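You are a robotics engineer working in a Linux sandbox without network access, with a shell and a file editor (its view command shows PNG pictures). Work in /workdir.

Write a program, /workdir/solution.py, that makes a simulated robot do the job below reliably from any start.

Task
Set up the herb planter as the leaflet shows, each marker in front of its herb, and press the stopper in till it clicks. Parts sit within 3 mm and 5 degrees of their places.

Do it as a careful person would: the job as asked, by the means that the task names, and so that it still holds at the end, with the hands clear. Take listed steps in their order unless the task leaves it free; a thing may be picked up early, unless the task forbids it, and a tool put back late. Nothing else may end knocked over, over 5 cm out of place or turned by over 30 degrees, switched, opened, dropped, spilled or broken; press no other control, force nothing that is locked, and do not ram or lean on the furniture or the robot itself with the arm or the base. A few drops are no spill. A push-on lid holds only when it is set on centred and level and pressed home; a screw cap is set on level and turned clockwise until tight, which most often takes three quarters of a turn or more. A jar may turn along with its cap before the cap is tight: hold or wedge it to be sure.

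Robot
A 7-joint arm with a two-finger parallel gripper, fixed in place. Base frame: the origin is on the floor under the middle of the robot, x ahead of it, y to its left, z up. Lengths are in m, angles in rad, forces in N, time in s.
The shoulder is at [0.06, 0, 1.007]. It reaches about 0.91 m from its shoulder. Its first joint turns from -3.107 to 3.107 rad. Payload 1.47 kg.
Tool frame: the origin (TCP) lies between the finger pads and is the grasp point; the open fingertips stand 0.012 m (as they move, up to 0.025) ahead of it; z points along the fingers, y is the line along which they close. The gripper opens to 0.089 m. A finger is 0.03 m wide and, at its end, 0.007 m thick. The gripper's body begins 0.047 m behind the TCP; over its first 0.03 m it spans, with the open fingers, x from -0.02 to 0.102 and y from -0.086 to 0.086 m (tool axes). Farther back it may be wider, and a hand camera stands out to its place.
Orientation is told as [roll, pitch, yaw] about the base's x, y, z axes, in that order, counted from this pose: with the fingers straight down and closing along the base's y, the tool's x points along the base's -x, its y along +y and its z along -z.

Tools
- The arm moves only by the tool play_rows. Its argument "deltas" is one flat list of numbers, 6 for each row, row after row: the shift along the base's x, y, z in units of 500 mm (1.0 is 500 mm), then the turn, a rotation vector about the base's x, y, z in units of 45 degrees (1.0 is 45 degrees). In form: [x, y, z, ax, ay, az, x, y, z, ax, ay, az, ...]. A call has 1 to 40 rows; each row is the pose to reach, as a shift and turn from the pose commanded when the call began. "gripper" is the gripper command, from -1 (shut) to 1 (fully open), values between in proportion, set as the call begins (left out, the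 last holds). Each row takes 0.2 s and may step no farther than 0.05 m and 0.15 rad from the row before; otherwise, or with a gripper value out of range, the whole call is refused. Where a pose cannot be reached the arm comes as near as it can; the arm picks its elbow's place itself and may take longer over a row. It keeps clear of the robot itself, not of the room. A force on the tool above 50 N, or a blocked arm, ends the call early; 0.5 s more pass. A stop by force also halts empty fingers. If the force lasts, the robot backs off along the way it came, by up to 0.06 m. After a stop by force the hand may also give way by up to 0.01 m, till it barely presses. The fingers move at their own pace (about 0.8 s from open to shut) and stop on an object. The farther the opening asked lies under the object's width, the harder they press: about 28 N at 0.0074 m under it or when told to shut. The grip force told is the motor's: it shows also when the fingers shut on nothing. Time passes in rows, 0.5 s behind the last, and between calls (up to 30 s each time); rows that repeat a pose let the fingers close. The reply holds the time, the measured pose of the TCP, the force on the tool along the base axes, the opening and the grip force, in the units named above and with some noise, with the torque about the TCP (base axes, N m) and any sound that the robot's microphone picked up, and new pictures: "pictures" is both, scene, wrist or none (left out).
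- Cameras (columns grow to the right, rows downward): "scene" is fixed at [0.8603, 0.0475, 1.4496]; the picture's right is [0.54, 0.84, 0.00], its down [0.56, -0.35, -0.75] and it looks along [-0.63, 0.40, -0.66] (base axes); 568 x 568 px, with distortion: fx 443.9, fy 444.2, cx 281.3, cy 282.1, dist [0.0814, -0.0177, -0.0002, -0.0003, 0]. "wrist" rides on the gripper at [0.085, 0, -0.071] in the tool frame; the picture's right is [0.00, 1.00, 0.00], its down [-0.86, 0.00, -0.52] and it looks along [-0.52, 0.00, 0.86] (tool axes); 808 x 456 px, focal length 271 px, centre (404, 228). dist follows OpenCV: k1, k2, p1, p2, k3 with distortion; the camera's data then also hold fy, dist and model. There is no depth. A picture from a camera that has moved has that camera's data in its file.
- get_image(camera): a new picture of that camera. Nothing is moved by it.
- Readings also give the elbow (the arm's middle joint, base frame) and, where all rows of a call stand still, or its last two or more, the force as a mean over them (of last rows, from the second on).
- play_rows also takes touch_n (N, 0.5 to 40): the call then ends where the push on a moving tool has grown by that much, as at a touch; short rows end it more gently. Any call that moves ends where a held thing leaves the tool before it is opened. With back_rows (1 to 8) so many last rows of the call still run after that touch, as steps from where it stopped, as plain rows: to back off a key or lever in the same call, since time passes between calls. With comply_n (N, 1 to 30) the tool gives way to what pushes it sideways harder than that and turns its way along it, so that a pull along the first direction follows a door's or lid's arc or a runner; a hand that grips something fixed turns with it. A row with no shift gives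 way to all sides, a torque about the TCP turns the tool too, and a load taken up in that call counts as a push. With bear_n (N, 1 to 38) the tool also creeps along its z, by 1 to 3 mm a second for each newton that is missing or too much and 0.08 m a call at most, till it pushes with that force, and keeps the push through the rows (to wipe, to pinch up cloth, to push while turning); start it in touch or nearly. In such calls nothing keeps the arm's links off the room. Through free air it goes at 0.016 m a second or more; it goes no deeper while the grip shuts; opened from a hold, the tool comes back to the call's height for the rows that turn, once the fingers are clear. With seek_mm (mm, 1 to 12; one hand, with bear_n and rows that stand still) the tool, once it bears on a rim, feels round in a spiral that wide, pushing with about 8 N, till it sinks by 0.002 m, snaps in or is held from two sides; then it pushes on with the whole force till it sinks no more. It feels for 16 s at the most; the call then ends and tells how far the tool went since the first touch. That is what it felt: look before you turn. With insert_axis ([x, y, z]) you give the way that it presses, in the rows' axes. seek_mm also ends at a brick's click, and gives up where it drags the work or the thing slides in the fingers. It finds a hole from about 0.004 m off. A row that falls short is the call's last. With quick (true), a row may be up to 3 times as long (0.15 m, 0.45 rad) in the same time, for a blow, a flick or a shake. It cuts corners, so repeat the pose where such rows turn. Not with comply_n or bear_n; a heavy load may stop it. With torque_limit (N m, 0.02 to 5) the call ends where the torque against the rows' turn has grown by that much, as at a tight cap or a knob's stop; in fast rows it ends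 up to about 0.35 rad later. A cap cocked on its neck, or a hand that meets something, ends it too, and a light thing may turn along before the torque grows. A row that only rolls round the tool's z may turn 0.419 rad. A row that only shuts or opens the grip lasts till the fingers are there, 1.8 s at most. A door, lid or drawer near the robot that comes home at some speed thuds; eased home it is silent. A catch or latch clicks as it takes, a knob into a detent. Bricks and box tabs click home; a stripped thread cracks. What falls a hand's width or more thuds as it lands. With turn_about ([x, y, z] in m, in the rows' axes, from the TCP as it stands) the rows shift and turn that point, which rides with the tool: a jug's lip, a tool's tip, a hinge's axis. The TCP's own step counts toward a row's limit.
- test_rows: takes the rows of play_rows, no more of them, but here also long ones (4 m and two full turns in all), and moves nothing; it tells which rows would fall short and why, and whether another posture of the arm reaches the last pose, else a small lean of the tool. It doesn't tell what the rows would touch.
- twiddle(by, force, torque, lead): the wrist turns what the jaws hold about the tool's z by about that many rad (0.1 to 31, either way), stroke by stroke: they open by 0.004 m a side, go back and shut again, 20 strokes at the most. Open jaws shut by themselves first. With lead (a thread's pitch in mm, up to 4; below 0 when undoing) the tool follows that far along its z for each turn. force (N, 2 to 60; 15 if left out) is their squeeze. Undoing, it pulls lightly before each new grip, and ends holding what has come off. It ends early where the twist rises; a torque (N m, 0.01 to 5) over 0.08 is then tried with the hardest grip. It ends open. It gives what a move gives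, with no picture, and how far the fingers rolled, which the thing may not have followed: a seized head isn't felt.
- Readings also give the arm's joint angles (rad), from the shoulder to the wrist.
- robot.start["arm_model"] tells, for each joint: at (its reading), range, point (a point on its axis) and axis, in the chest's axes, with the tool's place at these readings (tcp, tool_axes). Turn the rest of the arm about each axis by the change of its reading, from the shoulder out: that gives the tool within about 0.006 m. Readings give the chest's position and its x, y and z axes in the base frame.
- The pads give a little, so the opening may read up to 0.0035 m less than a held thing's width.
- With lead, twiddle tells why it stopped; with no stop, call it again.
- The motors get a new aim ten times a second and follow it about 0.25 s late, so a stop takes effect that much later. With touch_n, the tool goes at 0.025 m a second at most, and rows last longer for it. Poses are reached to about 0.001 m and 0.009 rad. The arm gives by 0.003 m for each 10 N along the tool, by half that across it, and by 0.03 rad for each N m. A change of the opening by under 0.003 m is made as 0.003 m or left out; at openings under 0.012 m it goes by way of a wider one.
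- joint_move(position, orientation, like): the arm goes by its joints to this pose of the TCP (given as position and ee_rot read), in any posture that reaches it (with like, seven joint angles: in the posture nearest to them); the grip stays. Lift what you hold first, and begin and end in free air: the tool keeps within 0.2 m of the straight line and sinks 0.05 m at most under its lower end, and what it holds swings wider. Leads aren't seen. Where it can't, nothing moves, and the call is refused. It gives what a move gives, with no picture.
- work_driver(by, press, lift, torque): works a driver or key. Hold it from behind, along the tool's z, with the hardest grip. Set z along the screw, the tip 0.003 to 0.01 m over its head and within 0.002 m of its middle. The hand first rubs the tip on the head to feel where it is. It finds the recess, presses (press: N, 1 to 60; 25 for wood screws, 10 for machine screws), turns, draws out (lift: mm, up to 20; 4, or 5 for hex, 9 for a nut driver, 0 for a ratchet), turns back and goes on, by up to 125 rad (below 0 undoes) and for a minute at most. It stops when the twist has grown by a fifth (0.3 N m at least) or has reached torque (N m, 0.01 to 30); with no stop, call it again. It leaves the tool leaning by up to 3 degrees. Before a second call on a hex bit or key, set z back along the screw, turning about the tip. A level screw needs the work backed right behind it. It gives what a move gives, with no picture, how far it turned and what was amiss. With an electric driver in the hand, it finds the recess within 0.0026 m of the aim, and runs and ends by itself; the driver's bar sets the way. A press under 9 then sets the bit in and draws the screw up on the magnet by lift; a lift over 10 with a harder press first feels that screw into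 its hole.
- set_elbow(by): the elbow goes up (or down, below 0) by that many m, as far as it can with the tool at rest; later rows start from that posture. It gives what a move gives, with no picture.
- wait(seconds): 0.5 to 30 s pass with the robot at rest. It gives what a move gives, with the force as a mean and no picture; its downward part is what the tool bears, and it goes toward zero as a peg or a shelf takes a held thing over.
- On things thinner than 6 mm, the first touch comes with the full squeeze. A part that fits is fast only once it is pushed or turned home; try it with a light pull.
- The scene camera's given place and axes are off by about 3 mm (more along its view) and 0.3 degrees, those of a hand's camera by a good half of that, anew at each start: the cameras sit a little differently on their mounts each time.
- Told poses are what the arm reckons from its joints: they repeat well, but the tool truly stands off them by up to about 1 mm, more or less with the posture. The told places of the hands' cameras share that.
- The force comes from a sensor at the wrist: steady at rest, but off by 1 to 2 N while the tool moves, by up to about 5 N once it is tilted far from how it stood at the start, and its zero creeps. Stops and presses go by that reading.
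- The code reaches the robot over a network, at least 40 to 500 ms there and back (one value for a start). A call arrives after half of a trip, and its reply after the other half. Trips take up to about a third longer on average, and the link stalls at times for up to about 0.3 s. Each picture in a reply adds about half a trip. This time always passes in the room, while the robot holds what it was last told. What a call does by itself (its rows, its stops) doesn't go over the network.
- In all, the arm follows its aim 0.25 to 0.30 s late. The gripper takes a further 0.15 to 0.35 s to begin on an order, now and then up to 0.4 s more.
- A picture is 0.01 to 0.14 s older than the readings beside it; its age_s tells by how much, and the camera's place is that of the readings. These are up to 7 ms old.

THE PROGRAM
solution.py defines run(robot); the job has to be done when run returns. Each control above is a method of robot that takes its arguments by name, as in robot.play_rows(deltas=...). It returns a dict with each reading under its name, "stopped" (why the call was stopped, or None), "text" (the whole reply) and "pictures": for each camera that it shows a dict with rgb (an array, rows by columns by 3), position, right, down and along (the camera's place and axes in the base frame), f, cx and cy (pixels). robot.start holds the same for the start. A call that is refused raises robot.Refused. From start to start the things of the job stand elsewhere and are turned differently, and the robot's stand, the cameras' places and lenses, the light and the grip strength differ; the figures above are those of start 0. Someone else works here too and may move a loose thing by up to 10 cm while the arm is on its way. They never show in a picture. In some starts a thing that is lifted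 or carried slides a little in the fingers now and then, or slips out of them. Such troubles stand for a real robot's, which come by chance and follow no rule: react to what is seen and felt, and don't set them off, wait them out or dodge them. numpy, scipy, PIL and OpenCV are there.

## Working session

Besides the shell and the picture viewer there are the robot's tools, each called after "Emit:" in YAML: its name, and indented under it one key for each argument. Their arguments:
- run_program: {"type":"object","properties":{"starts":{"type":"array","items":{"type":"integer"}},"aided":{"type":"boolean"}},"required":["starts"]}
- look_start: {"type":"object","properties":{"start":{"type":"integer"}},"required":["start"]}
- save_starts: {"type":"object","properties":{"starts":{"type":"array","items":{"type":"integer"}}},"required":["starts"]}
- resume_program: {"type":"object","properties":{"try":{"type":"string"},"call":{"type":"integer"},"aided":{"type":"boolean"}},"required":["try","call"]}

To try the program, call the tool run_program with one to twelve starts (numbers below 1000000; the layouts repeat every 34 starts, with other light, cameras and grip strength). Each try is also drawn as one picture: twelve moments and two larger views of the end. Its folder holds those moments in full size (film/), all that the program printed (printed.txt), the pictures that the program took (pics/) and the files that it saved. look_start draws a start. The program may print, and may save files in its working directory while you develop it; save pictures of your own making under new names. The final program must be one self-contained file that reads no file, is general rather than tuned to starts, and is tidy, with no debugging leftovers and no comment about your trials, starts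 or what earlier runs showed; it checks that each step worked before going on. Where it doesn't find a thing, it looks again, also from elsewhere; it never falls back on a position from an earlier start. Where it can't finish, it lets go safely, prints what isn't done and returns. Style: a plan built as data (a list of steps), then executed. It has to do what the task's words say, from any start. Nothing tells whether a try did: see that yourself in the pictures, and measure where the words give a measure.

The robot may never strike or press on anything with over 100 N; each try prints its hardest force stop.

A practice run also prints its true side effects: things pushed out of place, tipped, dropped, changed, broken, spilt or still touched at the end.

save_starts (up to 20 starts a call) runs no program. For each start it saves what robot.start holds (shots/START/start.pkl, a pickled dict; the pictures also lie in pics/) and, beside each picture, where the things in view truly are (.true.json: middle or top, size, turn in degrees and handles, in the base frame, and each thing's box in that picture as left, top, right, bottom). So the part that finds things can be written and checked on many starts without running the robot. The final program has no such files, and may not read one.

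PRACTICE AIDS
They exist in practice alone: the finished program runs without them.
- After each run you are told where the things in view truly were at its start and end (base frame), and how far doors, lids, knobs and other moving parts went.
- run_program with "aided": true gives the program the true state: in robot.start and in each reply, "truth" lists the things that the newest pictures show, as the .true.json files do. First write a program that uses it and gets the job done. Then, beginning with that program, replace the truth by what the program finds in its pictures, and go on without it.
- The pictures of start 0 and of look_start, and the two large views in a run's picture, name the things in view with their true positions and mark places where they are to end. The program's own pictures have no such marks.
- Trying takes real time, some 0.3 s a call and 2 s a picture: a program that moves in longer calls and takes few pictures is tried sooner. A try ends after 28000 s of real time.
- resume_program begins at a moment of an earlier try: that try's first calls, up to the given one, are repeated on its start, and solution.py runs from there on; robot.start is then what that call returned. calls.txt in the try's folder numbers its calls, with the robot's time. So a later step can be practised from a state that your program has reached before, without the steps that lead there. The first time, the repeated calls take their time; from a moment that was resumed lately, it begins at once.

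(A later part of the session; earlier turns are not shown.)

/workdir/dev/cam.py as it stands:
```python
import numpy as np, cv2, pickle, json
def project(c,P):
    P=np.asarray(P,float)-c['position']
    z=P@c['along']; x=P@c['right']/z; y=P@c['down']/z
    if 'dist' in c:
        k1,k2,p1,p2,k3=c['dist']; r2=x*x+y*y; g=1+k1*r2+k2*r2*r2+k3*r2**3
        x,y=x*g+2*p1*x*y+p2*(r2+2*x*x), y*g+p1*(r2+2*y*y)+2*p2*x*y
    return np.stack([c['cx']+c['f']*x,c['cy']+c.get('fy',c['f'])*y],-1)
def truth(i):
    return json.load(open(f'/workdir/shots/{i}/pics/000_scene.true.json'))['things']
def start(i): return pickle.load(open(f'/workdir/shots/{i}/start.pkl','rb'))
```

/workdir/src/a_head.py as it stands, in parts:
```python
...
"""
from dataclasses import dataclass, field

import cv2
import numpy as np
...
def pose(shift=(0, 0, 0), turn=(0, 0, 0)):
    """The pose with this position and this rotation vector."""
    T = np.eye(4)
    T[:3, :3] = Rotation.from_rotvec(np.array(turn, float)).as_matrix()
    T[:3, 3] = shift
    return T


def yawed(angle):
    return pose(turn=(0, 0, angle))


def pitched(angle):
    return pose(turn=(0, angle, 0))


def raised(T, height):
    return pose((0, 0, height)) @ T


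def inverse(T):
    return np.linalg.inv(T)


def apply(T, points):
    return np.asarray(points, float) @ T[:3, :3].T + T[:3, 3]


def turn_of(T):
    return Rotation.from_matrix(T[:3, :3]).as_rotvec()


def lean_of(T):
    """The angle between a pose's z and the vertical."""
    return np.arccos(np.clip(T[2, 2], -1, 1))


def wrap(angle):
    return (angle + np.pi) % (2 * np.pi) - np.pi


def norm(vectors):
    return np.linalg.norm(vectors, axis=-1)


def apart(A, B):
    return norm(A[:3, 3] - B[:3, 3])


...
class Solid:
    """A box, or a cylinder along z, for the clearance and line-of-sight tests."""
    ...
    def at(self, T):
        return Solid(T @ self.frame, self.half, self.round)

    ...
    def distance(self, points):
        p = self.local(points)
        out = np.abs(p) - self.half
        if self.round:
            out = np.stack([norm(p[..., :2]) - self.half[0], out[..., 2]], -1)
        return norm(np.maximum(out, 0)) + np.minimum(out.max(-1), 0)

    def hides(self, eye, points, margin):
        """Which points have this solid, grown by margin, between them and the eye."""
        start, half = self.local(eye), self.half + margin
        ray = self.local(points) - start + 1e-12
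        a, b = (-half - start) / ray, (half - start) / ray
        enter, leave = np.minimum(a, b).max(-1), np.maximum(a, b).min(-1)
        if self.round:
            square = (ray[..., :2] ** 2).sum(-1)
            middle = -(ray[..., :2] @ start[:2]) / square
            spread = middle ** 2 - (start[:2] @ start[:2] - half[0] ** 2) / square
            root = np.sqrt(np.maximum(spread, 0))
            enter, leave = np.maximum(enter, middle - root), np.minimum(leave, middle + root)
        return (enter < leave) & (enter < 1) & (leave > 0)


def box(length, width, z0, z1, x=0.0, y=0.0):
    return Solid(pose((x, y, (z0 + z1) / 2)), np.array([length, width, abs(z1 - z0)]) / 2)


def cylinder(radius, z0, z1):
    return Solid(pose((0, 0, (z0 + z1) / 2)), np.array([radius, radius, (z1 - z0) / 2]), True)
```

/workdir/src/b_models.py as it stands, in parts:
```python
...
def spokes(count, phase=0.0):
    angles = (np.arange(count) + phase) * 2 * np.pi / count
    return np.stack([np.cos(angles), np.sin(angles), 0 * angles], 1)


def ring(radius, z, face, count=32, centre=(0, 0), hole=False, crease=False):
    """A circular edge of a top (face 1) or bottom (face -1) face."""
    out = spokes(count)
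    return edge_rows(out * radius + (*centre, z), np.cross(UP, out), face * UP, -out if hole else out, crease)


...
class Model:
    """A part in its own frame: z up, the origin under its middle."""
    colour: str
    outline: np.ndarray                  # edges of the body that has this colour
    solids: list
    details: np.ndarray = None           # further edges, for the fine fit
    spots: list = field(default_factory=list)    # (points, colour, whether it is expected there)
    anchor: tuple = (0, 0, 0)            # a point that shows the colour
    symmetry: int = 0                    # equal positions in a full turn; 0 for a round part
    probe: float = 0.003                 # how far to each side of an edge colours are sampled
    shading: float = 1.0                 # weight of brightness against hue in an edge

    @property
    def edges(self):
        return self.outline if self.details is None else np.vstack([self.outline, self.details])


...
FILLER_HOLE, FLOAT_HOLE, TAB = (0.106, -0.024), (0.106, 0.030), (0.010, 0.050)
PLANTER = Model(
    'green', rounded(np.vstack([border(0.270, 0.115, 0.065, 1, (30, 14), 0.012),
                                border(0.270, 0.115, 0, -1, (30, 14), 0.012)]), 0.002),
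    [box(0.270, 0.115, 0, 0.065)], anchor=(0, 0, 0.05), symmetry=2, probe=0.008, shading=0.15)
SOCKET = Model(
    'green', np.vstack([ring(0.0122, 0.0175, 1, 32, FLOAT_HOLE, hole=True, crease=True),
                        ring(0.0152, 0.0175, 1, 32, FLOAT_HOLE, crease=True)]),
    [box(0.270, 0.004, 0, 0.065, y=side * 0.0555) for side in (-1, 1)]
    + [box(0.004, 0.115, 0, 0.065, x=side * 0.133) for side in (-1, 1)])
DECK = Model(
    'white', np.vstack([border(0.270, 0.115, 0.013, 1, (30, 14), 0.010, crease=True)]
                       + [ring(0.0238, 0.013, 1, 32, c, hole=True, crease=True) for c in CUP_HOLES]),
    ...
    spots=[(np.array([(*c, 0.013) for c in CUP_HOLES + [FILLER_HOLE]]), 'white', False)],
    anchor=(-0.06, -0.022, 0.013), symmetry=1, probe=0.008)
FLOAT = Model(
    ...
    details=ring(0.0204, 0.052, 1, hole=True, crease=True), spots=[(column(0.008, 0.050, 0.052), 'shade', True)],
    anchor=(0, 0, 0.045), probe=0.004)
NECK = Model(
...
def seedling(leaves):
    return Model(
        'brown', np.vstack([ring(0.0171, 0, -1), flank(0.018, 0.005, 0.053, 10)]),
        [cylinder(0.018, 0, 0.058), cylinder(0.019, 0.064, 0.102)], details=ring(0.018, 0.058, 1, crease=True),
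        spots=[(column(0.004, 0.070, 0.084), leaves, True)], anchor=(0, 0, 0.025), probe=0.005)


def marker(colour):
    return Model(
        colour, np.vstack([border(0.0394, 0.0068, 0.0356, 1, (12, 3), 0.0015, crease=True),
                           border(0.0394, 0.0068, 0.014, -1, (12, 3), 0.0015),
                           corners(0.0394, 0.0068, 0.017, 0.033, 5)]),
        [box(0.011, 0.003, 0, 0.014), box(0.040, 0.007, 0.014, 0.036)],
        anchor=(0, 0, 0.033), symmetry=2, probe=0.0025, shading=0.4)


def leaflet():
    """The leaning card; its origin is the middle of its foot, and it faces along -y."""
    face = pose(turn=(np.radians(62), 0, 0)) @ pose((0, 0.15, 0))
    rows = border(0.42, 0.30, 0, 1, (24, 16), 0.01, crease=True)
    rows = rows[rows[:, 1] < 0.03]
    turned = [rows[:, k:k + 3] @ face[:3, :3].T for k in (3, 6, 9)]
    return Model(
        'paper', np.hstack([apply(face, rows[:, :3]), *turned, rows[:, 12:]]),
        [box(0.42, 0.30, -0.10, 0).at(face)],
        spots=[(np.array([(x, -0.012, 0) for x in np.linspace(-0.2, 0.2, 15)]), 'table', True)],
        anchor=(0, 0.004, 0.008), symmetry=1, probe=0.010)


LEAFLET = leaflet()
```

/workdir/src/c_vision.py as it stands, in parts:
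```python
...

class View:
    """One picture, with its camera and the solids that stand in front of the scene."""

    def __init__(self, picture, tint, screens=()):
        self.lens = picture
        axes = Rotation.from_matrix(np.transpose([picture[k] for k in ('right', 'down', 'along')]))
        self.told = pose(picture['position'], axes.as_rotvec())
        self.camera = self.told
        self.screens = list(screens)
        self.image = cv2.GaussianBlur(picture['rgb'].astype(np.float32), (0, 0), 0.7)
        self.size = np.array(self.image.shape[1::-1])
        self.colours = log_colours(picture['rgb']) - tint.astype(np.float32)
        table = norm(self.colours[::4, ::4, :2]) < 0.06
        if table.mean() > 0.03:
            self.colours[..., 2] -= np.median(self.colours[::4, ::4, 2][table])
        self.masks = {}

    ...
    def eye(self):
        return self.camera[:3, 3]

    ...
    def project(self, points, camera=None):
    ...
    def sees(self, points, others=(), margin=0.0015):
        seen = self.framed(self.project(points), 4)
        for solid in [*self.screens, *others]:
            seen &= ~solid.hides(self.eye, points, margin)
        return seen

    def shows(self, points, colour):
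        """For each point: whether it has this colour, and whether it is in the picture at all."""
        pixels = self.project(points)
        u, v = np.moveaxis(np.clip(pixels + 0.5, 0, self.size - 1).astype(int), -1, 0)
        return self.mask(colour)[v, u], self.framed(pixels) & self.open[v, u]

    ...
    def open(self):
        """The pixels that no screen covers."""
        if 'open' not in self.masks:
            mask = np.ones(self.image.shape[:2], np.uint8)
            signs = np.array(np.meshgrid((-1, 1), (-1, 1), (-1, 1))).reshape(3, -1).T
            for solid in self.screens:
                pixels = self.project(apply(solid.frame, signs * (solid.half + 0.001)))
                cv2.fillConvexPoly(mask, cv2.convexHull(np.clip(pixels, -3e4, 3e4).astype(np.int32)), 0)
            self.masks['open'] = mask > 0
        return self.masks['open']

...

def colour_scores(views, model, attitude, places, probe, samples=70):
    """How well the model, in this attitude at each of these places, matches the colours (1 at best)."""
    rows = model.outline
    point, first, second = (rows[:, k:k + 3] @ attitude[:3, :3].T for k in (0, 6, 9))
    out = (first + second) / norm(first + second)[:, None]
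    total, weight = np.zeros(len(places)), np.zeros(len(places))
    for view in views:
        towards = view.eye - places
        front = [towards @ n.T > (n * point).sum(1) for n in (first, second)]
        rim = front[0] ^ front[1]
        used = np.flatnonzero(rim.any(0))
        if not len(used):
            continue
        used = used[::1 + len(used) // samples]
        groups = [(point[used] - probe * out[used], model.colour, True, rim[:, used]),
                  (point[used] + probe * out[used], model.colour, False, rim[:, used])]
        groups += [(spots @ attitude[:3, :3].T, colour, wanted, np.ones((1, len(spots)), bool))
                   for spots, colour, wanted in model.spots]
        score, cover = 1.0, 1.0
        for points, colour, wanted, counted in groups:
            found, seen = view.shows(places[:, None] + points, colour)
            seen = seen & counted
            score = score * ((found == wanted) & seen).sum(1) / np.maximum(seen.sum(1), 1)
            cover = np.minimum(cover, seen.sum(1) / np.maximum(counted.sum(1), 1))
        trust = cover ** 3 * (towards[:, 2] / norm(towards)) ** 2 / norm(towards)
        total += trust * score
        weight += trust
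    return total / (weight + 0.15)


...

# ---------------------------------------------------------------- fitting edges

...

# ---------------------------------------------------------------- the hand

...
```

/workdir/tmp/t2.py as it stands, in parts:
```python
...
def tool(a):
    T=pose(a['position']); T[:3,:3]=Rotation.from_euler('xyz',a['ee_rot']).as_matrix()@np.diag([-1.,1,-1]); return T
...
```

View /workdir/tmp/a.png

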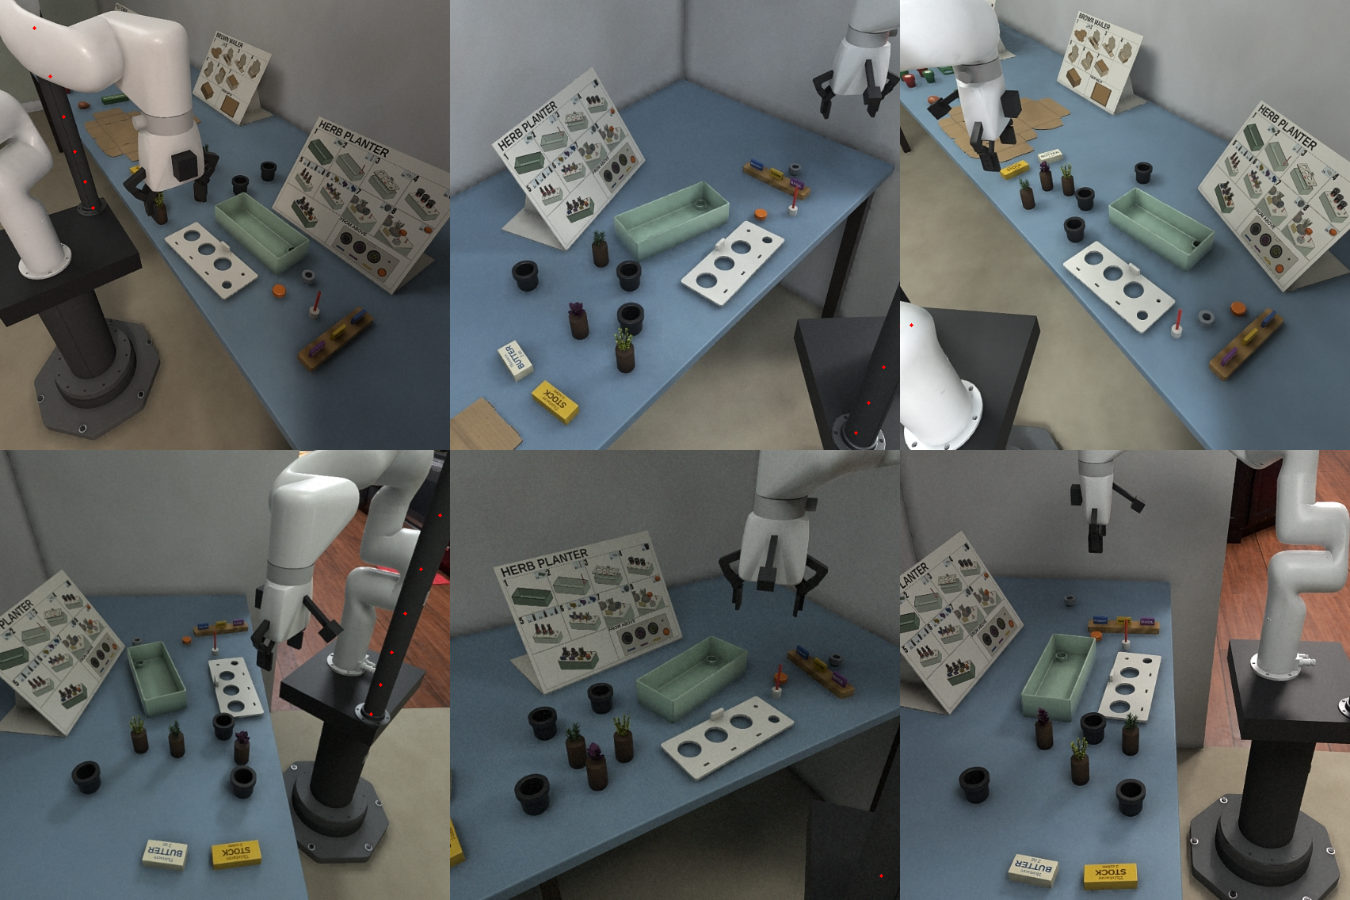

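```bash
cd /workdir && python3 - <<'E'
s=open('src/a_head.py').read()
s=s.replace("from dataclasses import dataclass, field\n","from dataclasses import dataclass, field\nfrom functools import lru_cache\n")
s=s.replace('''    def hides(self, eye''','''    def surface(self, spacing):
        """Points spread over the faces."""
        ticks = [np.linspace(-h, h, int(np.ceil(2 * h / spacing)) + 1) for h in self.half]
        p = np.stack(np.meshgrid(*ticks), -1).reshape(-1, 3)
        p = p[(np.abs(p) > self.half - 1e-9).any(1)]
        if self.round:
            p[:, :2] *= (np.abs(p[:, :2]).max(1) / (norm(p[:, :2]) + 1e-12))[:, None]
        return apply(self.frame, p)

    def hides(self, eye''')
s=s.replace('''def cylinder(radius, z0, z1):
    return Solid(pose((0, 0, (z0 + z1) / 2)), np.array([radius, radius, (z1 - z0) / 2]), True)
''','''def cylinder(radius, z0, z1, x=0.0, y=0.0):
    return Solid(pose((x, y, (z0 + z1) / 2)), np.array([radius, radius, (z1 - z0) / 2]), True)


def placed(solids, T):
    return [solid.at(T) for solid in solids]


def gaps(points, solids, within=0.03):
    """How near the points come to each solid; those that stay farther off than `within` may be left out."""
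    middle = points.mean(0)
    span = norm(points - middle).max() + within
    return np.array([within] + [s.distance(points).min() for s in solids if s.distance(middle) < span])


def unhidden(eye, points, solids, margin=0.0):
    seen = np.ones(points.shape[:-1], bool)
    for solid in solids:
        seen &= ~solid.hides(eye, points, margin)
    return seen
''')
s=s.replace('''def lean_of(T):''','''def heading_of(T):
    """The turn about the vertical that best describes where a pose's y points."""
    return np.arctan2(-T[0, 1], T[1, 1])


def lean_of(T):''')
open('src/a_head.py','w').write(s)

s=open('src/b_models.py').read()
s=s.replace("""    [box(0.270, 0.115, 0, 0.065)], anchor=(0, 0, 0.05), symmetry=2, probe=0.008, shading=0.15)
SOCKET = Model(
    'green', np.vstack([ring(0.0122, 0.0175, 1, 32, FLOAT_HOLE, hole=True, crease=True),
                        ring(0.0152, 0.0175, 1, 32, FLOAT_HOLE, crease=True)]),
    [box(0.270, 0.004, 0, 0.065, y=side * 0.0555) for side in (-1, 1)]
    + [box(0.004, 0.115, 0, 0.065, x=side * 0.133) for side in (-1, 1)])
""","""    [box(0.270, 0.004, 0, 0.065, y=side * 0.0555) for side in (-1, 1)]
    + [box(0.004, 0.115, 0, 0.065, x=side * 0.133) for side in (-1, 1)] + [box(0.270, 0.115, 0, 0.0045)],
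    anchor=(0, 0, 0.05), symmetry=2, probe=0.008, shading=0.15, likeness=0.7)
""")
s=s.replace("""    shading: float = 1.0                 # weight of brightness against hue in an edge
""","""    shading: float = 1.0                 # weight of brightness against hue in an edge
    likeness: float = 0.4                # the least colour score that counts as a match
""")
s=s.replace("anchor=(-0.06, -0.022, 0.013), symmetry=1, probe=0.008)","anchor=(-0.06, -0.022, 0.013), symmetry=1, probe=0.008, likeness=0.6)")
s=s.replace("anchor=(0, 0, 0.025), probe=0.005)","anchor=(0, 0, 0.025), probe=0.005, likeness=0.18)")
s=s.replace("symmetry=2, probe=0.0025, shading=0.4)","symmetry=2, probe=0.0025, shading=0.4, likeness=0.25)")
s=s.replace("anchor=(0, 0, 0.045), probe=0.004)","anchor=(0, 0, 0.045), probe=0.004, likeness=0.35)")
s=s.replace("rows = rows[rows[:, 1] < 0.03]","rows = rows[rows[:, 1] < 0.05]")
s=s.replace("anchor=(0, 0.004, 0.008), symmetry=1, probe=0.010)","anchor=(0, 0.004, 0.008), symmetry=1, probe=0.012, likeness=0.5)")
s=s.replace("LEAFLET = leaflet()\n","LEAFLET = leaflet()\nHOLDER = box(0.040, 0.070, -0.004, 0.014)        # a marker's share of the bar that it comes in\n")
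open('src/b_models.py','w').write(s)

s=open('src/c_vision.py').read()
s=s.replace('''        seen = self.framed(self.project(points), 4)
        for solid in [*self.screens, *others]:
            seen &= ~solid.hides(self.eye, points, margin)
        return seen
''','''        return self.framed(self.project(points), 4) & unhidden(self.eye, points, [*self.screens, *others], margin)
''')
s=s.replace('''            signs = np.array(np.meshgrid((-1, 1), (-1, 1), (-1, 1))).reshape(3, -1).T
            for solid in self.screens:
                pixels = self.project(apply(solid.frame, signs * (solid.half + 0.001)))
''','''            for solid in self.screens:
                pixels = self.project(solid.surface(0.02))
''')
a=s.index('def colour_scores'); b=s.index('# ---------------------------------------------------------------- fitting edges')
s=s[:a]+'''def colour_scores(views, model, attitude, places, probe, others=(), samples=70):
    """How well the model, in this attitude at each of these places, matches the colours (1 at best)."""
    rows = model.outline[::1 + len(model.outline) // (8 * samples)]
    point, first, second = (rows[:, k:k + 3] @ attitude[:3, :3].T for k in (0, 6, 9))
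    out = (first + second) / norm(first + second)[:, None]
    total, weight = np.zeros(len(places)), np.zeros(len(places))
    for view in views:
        towards = view.eye - places
        front = [towards @ n.T > (n * point).sum(1) for n in (first, second)]
        rim = front[0] ^ front[1]
        used = np.flatnonzero(rim.any(0))
        if not len(used):
            continue
        used = used[::1 + len(used) // samples]
        groups = [(point[used] - probe * out[used], model.colour, True, rim[:, used]),
                  (point[used] + probe * out[used], model.colour, False, rim[:, used])]
        groups += [(spots @ attitude[:3, :3].T, colour, wanted, np.ones((1, len(spots)), bool))
                   for spots, colour, wanted in model.spots]
        score, cover = 1.0, 1.0
        for points, colour, wanted, counted in groups:
            found, seen = view.shows(places[:, None] + points, colour)
            seen = seen & counted
            score = score * ((found == wanted) & seen).sum(1) / np.maximum(seen.sum(1), 1)
            cover = np.minimum(cover, seen.sum(1) / np.maximum(counted.sum(1), 1))
        trust = cover ** 3 * (towards[:, 2] / norm(towards)) ** 2 / norm(towards)
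        trust *= unhidden(view.eye, places + attitude[:3, :3] @ model.anchor, others)
        total += trust * score
        weight += trust
    return total / (weight + 0.15)


def grid(centre, radius, step):
    """Level places around a centre."""
    steps = np.arange(-np.ceil(radius / step), np.ceil(radius / step) + 1) * step
    offsets = np.stack(np.meshgrid(steps, steps, [0.0]), -1).reshape(-1, 3)
    return centre + offsets[norm(offsets) <= radius + step / 2]


def search(views, model, rest, centre, radius, count=1, others=()):
    """The best matches (score, pose) of a part that rests like `rest`, within a radius of centre."""
    size = norm(model.outline[:, :3] @ rest[:2, :3].T).max()
    symmetry = model.symmetry if lean_of(rest) < 0.1 else 1
    step = 1.5 * model.probe
    turns = int(np.ceil(2 * np.pi / symmetry * size / (1.5 * step))) if symmetry else 1
    stride = 2 * np.pi / max(symmetry, 1) / turns
    anchor = apply(rest, model.anchor)
    seeds = grid(np.array([centre[0], centre[1], anchor[2]]), radius + norm(anchor[:2] - rest[:2, 3]), step)
    votes = np.sum([(found & seen, seen) for found, seen in (v.shows(seeds, model.colour) for v in views)], 0)
    seeds = seeds[votes[0] > 0.3 * votes[1]]
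    seeds = seeds[np.any([unhidden(view.eye, seeds, others) for view in views], 0)]
    matches = []
    for angle in np.arange(turns) * stride if len(seeds) else ():
        attitude = yawed(angle) @ rest
        places = seeds - attitude[:3, :3] @ model.anchor
        if len(places) > 300:
            places = places[np.argsort(-colour_scores(views, model, attitude, places, model.probe, (), 12))[:200]]
        scores = colour_scores(views, model, attitude, places, model.probe, others)
        for _ in range(count + 1):
            best = scores.argmax()
            matches.append((scores[best], places[best], angle))
            scores = np.where(norm(places - places[best]) < 0.03, -1, scores)
    refined = []
    for score, place, angle in sorted(matches, key=lambda match: -match[0])[:4 * count + 4]:
        for scale in (0.5, 0.25):
            places = grid(place, 2 * scale * step, scale * step)
            angles = angle + stride * scale * np.array((-1, 0, 1) if symmetry else (0,))
            scores = np.array([colour_scores(views, model, yawed(a) @ rest, places, model.probe * (0.5 + scale), others)
                               for a in angles])
            a, p = np.unravel_index(scores.argmax(), scores.shape)
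            score, place, angle = scores[a, p], places[p], angles[a]
        T = yawed(angle) @ rest
        T[:3, 3] = place
        refined.append((score, T))
    kept = []
    for score, T in sorted(refined, key=lambda match: -match[0]):
        if all(apart(T, other) > 0.03 for _, other in kept):
            kept.append((score, T))
    return kept[:count]


def socket_contrast(view, planter):
    """How much brighter the float socket's rim is than its inside, or None where it is out of sight."""
    contrasts = []
    for centre in grid(np.array([*FLOAT_HOLE, 0.0175]), 0.002, 0.001):
        rings = apply(planter, [centre + spokes(32) * radius for radius in (0.0135, 0.0100)])
        if view.sees(rings, placed(PLANTER.solids, planter), 0).mean() < 0.95:
            return None
        light = cv2.remap(view.colours[..., 2], view.project(rings).astype(np.float32), None, cv2.INTER_LINEAR)
        contrasts.append((light[0] - light[1]).mean())
    return max(contrasts)


'''+s[b:]
a=s.index('# ---------------------------------------------------------------- the hand')
s=s[:a]
open('src/c_vision.py','w').write(s)
E
cat > src/d_arm.py <<'E'
# ---------------------------------------------------------------- the hand and the arm

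CAMERA = pose((0.085, 0, -0.0705)) @ pitched(-np.arcsin(0.5166)) @ yawed(np.pi / 2)
DOWN = pitched(np.pi)
FULL_OPENING = 0.089
SHOULDER = np.array([0.06, 0.0])
ROBOT_SOLIDS = [cylinder(0.075, 0.6, 1.1, *SHOULDER), cylinder(0.035, 0.6, 1.8, -0.10, 0.17)]


class Trouble(Exception):
    """Something did not go as it should; the step may be tried again."""


def fingertip(opening):
    """How far the fingertips stand ahead of the TCP."""
    return np.interp(opening, (0, 0.0175, 0.031, 0.045, 0.058, 0.071, 0.089),
                     (0.0245, 0.0254, 0.025, 0.0237, 0.0216, 0.0185, 0.0124))


def finger_solids(opening):
    """The fingers, their links and the palm, in the tool frame."""
    tip, solids = fingertip(opening), [box(0.042, 0.09, -0.075, -0.047)]
    for thickness, near, far in ((0.0075, 0, 0.018), (0.013, 0.018, 0.039), (0.021, 0.039, 0.052),
                                 (0.032, 0.052, 0.061), (0.046, 0.061, 0.085)):
        solids += [box(0.031, thickness, tip - far, tip - near, y=side * (opening + thickness) / 2) for side in (-1, 1)]
    return solids


@lru_cache(None)
def hand_points(opening):
    """Points on the whole hand, with its camera and the wrist, in the tool frame."""
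    body = [box(0.042, 0.06, -0.105, -0.052, x=0.083), box(0.08, 0.024, -0.15, -0.08, x=0.045),
            box(0.07, 0.115, -0.12, -0.065), cylinder(0.05, -0.30, -0.12)]
    return np.vstack([s.surface(0.008) for s in finger_solids(opening)] + [s.surface(0.022) for s in body])


def in_sight(tool, points, solids):
    """The share of the points that the hand's camera would see from this pose."""
    camera = tool @ CAMERA
    local = apply(inverse(camera), points)
    framed = (np.abs(local[:, :2]) < local[:, 2:] * (1.4, 0.8)).all(1)
    return (framed & unhidden(camera[:3, 3], points, solids)).mean()


def polar(tool):
    """Radius, bearing, height, wrist twist and lean (three numbers) of a tool pose."""
    x, y = tool[:2, 3] - SHOULDER
    bearing, heading = np.arctan2(y, x), heading_of(tool)
    lean = turn_of(yawed(-heading) @ tool @ DOWN)
    return np.array([np.hypot(x, y), bearing, tool[2, 3], wrap(bearing - heading - np.pi), *lean])


def from_polar(radius, bearing, height, twist, *lean):
    place = (*(SHOULDER + radius * np.array([np.cos(bearing), np.sin(bearing)])), height)
    return pose(place, (0, 0, bearing - twist - np.pi)) @ pose(turn=lean or (0, 0, 0)) @ DOWN


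def stride(a, b, shift, turn):
    """How many steps of this size lie between two poses in polar form."""
    d = b - a
    return max(norm([d[0], d[1] * max(a[0], b[0]), d[2]]) / shift, (abs(d[1] - d[3]) + norm(d[4:])) / turn,
               abs(d[3]) / turn)


class Chain:
    """The arm's kinematics, with the elbow kept up."""
    MOVING = [0, 1, 3, 4, 5, 6]

    def __init__(self, start):
        model, chest = start['arm_model'], np.array(start['chest position'])
        self.rest = np.array(model['at'])
        self.points = np.array(model['point']) + chest
        self.axes = np.array(model['axis']) / norm(model['axis'])[:, None]
        self.tool = pose(model['tcp'] + chest, Rotation.from_matrix(np.transpose(model['tool_axes'])).as_rotvec())

    def forward(self, joints):
        """The tool's pose, and the point and the axis of each joint."""
        turns = Rotation.from_rotvec(self.axes * (joints - self.rest)[:, None]).as_matrix()
        T, points, axes = np.eye(4), [], []
        for point, axis, turn in zip(self.points, self.axes, turns):
            points.append(T[:3, :3] @ point + T[:3, 3])
            axes.append(T[:3, :3] @ axis)
            T[:3, :3] = T[:3, :3] @ turn
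            T[:3, 3] = points[-1] - T[:3, :3] @ point
        return T @ self.tool, np.array(points), np.array(axes)

    def solve(self, tool):
        _, bearing, _, twist, *_ = polar(tool)
        joints = np.array([bearing, 0.3, 0, 1.7, 0, 1.1, twist])
        for _ in range(25):
            now, points, axes = self.forward(joints)
            error = np.r_[tool[:3, 3] - now[:3, 3], 0.3 * turn_of(tool @ inverse(now))]
            if norm(error) < 5e-4:
                return joints
            slopes = np.hstack([np.cross(axes, now[:3, 3] - points), 0.3 * axes])[self.MOVING]
            step = np.linalg.solve(slopes @ slopes.T + 1e-4 * np.eye(6), slopes @ error)
            joints[self.MOVING] += step * min(1, 0.5 / np.abs(step).max())
        return None

    def strain(self, tool):
        """0 for an easy pose, up to about 1 near a limit of the arm, infinite beyond."""
        joints = self.solve(tool)
        if joints is None:
            return np.inf
        twist = max(abs(joints[6]), abs(polar(tool)[3]))
        loads = np.maximum([(0.95 - joints[3]) / 0.33, (0.7 - joints[5]) / 0.4, (twist - 2.1) / 0.55], 0)
        return (loads ** 2).sum() if loads.max() < 1 else np.inf


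class Arm:
    """The robot's controls, in terms of tool poses."""

    def __init__(self, robot):
        self.robot = robot
        self.chain = Chain(robot.start)
        self.bias = np.zeros(3)
        self.take(robot.start)

    def take(self, reply):
        """Notes a reply's readings.  Positions are kept in step with the place told for the hand's camera."""
        self.tool = pose(reply['position'], Rotation.from_euler('xyz', reply['ee_rot']).as_rotvec()) @ DOWN
        picture = (reply.get('pictures') or {}).get('wrist')
        if picture:
            seen = camera_pose(picture) @ inverse(CAMERA)
            self.bias = seen[:3, 3] - self.tool[:3, 3]
            self.tool[:3, :3] = seen[:3, :3]
        self.tool[:3, 3] += self.bias
        self.opening = reply['gripper_width']
        self.joints = reply['joint angles']
        return reply

    def play(self, start, poses, **options):
        rows = [np.r_[(T - start)[:3, 3] / 0.5, turn_of(T @ inverse(start)) / (np.pi / 4)] for T in poses]
        try:
            return self.take(self.robot.play_rows(deltas=np.concatenate(rows).tolist(), **options))
        except self.robot.Refused as refusal:
            raise Trouble(f'a move was refused: {refusal}')

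    def hold(self, rows=1, **options):
        return self.play(self.tool, [self.tool] * rows, **options)

    def set_opening(self, opening):
        self.hold(2, gripper=float(np.clip(2 * opening / FULL_OPENING - 1, -1, 1)))

    def follow(self, corners, pace=1.0):
        """Moves through these poses (in polar form), easing into each."""
        poses, last = [self.tool], polar(self.tool)
        for corner in corners:
            steps = stride(last, corner, 0.030 * pace, 0.09 * pace)
            if steps > 0.005:
                shares = np.linspace(0, 1, int(np.ceil(steps)) + 2)[1:]
                poses += [from_polar(*(last + (corner - last) * s * s * (3 - 2 * s))) for s in shares]
                last = corner
        for first in range(0, len(poses) - 1, 24):
            reply = self.play(poses[first], poses[first + 1:first + 25])
            if reply['stopped']:
                raise Trouble(f'a move was stopped: {reply["stopped"]}')
        if apart(self.tool, poses[-1]) > 0.008 or norm(turn_of(self.tool @ inverse(poses[-1]))) > 0.06:
            raise Trouble('the arm fell short of its aim')

    def move(self, tool, pace=1.0):
        self.follow([polar(tool)], pace)

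    def rise(self, height, step=0.012):
        """Goes straight up, gently at first."""
        shares = np.linspace(0, 1, int(np.ceil(2 * height / step)) + 2)[1:] ** 2
        reply = self.play(self.tool, [raised(self.tool, height * s) for s in shares])
        if reply['stopped']:
            raise Trouble(f'a move was stopped: {reply["stopped"]}')

    def lower(self, depth, force, step=0.002):
        """Goes straight down, slowly at the end, until that depth or a touch with that force."""
        depths = [depth]
        while depths[0] > step:
            depths.insert(0, max(depths[0] - step * min(1 + 0.25 * max(len(depths) - 3, 0), 4), 1e-4))
        return self.play(self.tool, [raised(self.tool, -d) for d in depths[-40:]], touch_n=force)

    def tidy_elbow(self):
        """Brings the elbow back up, if it has strayed to a side."""
        if abs(self.joints[2]) > 0.45:
            try:
                self.take(self.robot.set_elbow(by=0.2))
            except self.robot.Refused:
                pass

    def route(self, goal, points, solids, floor):
        """The lowest way to the goal that keeps these points of the tool clear of the solids and above a floor."""
        start, end = polar(self.tool), polar(goal)
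        lowest = max(floor - (apply(T, points)[:, 2].min() - T[2, 3]) for T in (self.tool, goal))
        ways = []
        for extra in (0, 0.02, 0.04, 0.07, 0.11, 0.16):
            for limit in (0.9, 0.66, 0.58, 0.50):
                height = max(lowest, min(start[2], end[2])) + extra
                over = [np.r_[c[:2], max(c[2], height), c[3:]] for c in (start, end)]
                inward = [np.r_[np.clip(c[0], 0.30, limit), c[1:]] for c in over]
                corners = [over[0], *inward, over[1]]
                poses = [from_polar(*c) for a, b in zip(corners, corners[1:])
                         for c in np.linspace(a, b, int(np.ceil(stride(a, b, 0.03, 0.2))) + 1)]
                room = min(gaps(apply(T, points), solids).min() for T in poses)
                if room > 0.003 and all(self.chain.strain(T) < np.inf for T in poses[::-2]):
                    if room > 0.014:
                        return corners + [end]
                    ways.append((room, corners + [end]))
        if not ways:
            raise Trouble('there is no clear way for the hand')
        return max(ways, key=lambda way: way[0])[1]


E
python3 - <<'E'
s=open('/workdir/src/c_vision.py').read()
s=s.replace('''        axes = Rotation.from_matrix(np.transpose([picture[k] for k in ('right', 'down', 'along')]))
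        self.told = pose(picture['position'], axes.as_rotvec())
        self.camera = self.told
''','''        self.told = self.camera = camera_pose(picture)
''')
s=s.replace('''class View:''','''def camera_pose(picture):
    axes = np.transpose([picture[name] for name in ('right', 'down', 'along')])
    return pose(picture['position'], Rotation.from_matrix(axes).as_rotvec())


class View:''')
open('/workdir/src/c_vision.py','w').write(s)
E
```

```text
(no output)
```

```bash
cd /workdir && dev/py - <<'E'
from cam import *
np.set_printoptions(precision=2,suppress=True,linewidth=200)
for n in range(34):
    s=start(n); print(n,np.array(s['joint angles']),np.array(s['ee_rot']),np.array(s['position']),end='   ' if n%2==0 else '\n')
E
```

```text
0 [ 0.76 -0.23 -0.1   2.02 -0.02  1.34 -2.48] [0. 0. 0.] [0.39 0.25 1.06]   1 [ 1.2  -0.62 -0.55  2.1  -0.31  1.58 -2.41] [0. 0. 0.] [0.36 0.13 1.1 ]
2 [ 1.55 -0.63 -0.94  1.98 -0.5   1.56 -2.43] [0. 0. 0.] [0.44 0.1  1.08]   3 [ 1.26 -0.87 -0.66  2.18 -0.5   1.7  -2.41] [-0.  0.  0.] [0.36 0.05 1.09]
4 [ 1.47 -0.34  0.01  2.12  0.    1.36 -1.67] [0. 0. 0.] [0.09 0.38 1.06]   5 [ 1.41 -0.89 -0.74  2.1  -0.56  1.75 -2.37] [ 0. -0.  0.] [0.38 0.05 1.1 ]
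6 [ 1.66 -0.01  0.01  1.84  0.    1.31 -1.48] [0. 0. 0.] [0.01 0.47 1.04]   7 [ 1.09 -0.59 -0.43  2.21 -0.24  1.48 -2.39] [-0.  0.  0.] [0.34 0.15 1.07]
8 [ 1.25  0.11  0.01  1.79 -0.    1.24 -1.89] [0. 0. 0.] [0.22 0.48 1.01]   9 [ 0.96 -0.22  0.01  2.05  0.    1.31 -2.17] [0. 0. 0.] [0.29 0.34 1.05]
10 [-0.46  0.02 -0.1   1.9   0.    1.22  2.58] [-0.  0.  0.] [ 0.47 -0.25  1.01]   11 [ 1.15 -0.35  0.05  2.29  0.02  1.2  -1.95] [ 0. -0.  0.] [0.19 0.35 1.  ]
12 [ 1.45  0.16  0.01  1.46 -0.    1.51 -1.68] [0. 0. 0.] [0.12 0.52 1.1 ]   13 [ 1.59 -0.58 -1.24  1.81 -0.55  1.54 -2.72] [0. 0. 0.] [ 0.51 -0.01  1.07]
14 [ 1.77 -0.36  0.01  2.14  0.    1.36 -1.36] [0. 0. 0.] [-0.02  0.36  1.06]   15 [ 1.73 -0.07  0.02  1.84 -0.    1.37 -1.4 ] [-0. -0.  0.] [-0.02  0.45  1.06]
16 [-1.1  -0.23 -0.01  2.16 -0.    1.21  2.03] [0. 0. 0.] [ 0.24 -0.37  1.01]   17 [ 1.19 -0.67 -0.64  2.18 -0.38  1.52 -2.46] [0. 0. 0.] [0.38 0.09 1.07]
18 [-0.78 -0.27  0.39  2.11  0.1   1.28  2.7 ] [0. 0. 0.] [ 0.44 -0.14  1.03]   19 [ 0.97 -0.13  0.01  1.98  0.    1.29 -2.16] [ 0.  0. -0.] [0.31 0.37 1.04]
20 [ 1.33 -0.01  0.02  1.89  0.    1.26 -1.79] [0. 0. 0.] [0.16 0.46 1.02]   21 [ 0.97 -0.09  0.01  1.79  0.    1.44 -2.16] [ 0. -0.  0.] [0.31 0.38 1.09]
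22 [ 0.79  0.04  0.01  1.81  0.    1.3  -2.34] [0. 0. 0.] [0.4  0.35 1.03]   23 [ 1.37 -0.38 -0.01  2.34 -0.    1.18 -1.78] [0. 0. 0.] [0.13 0.35 0.99]
24 [ 1.64 -0.61 -1.03  2.13 -0.52  1.39 -2.33] [ 0.    0.   -0.01] [0.44 0.14 1.02]   25 [ 1.44 -0.78 -0.99  2.14 -0.64  1.51 -2.49] [-0.01 -0.    0.  ] [0.44 0.03 1.03]
26 [-1.7  -0.77  1.06  2.03  0.65  1.56  2.33] [ 0. -0.  0.] [ 0.45 -0.09  1.05]   27 [ 1.19 -0.65 -0.63  2.15 -0.37  1.54 -2.47] [ 0. -0.  0.] [0.38 0.09 1.08]
28 [ 0.74  0.04  0.03  1.72 -0.    1.39 -2.37] [-0.  0.  0.] [0.41 0.34 1.07]   29 [ 1.06 -0.52 -0.    2.19  0.    1.48 -2.08] [0. 0. 0.] [0.22 0.28 1.08]
30 [ 1.16 -0.26 -0.61  2.1  -0.16  1.25 -2.52] [-0. -0.  0.] [0.43 0.19 1.02]   31 [ 1.29 -0.85 -0.91  2.11 -0.64  1.63 -2.59] [0. 0. 0.] [ 0.42 -0.03  1.06]
32 [ 1.23 -0.64 -0.62  2.09 -0.35  1.59 -2.43] [0. 0. 0.] [0.38 0.11 1.1 ]   33 [ 1.31  0.1   0.01  1.71 -0.    1.34 -1.82] [0. 0. 0.] [0.19 0.49 1.04]
```

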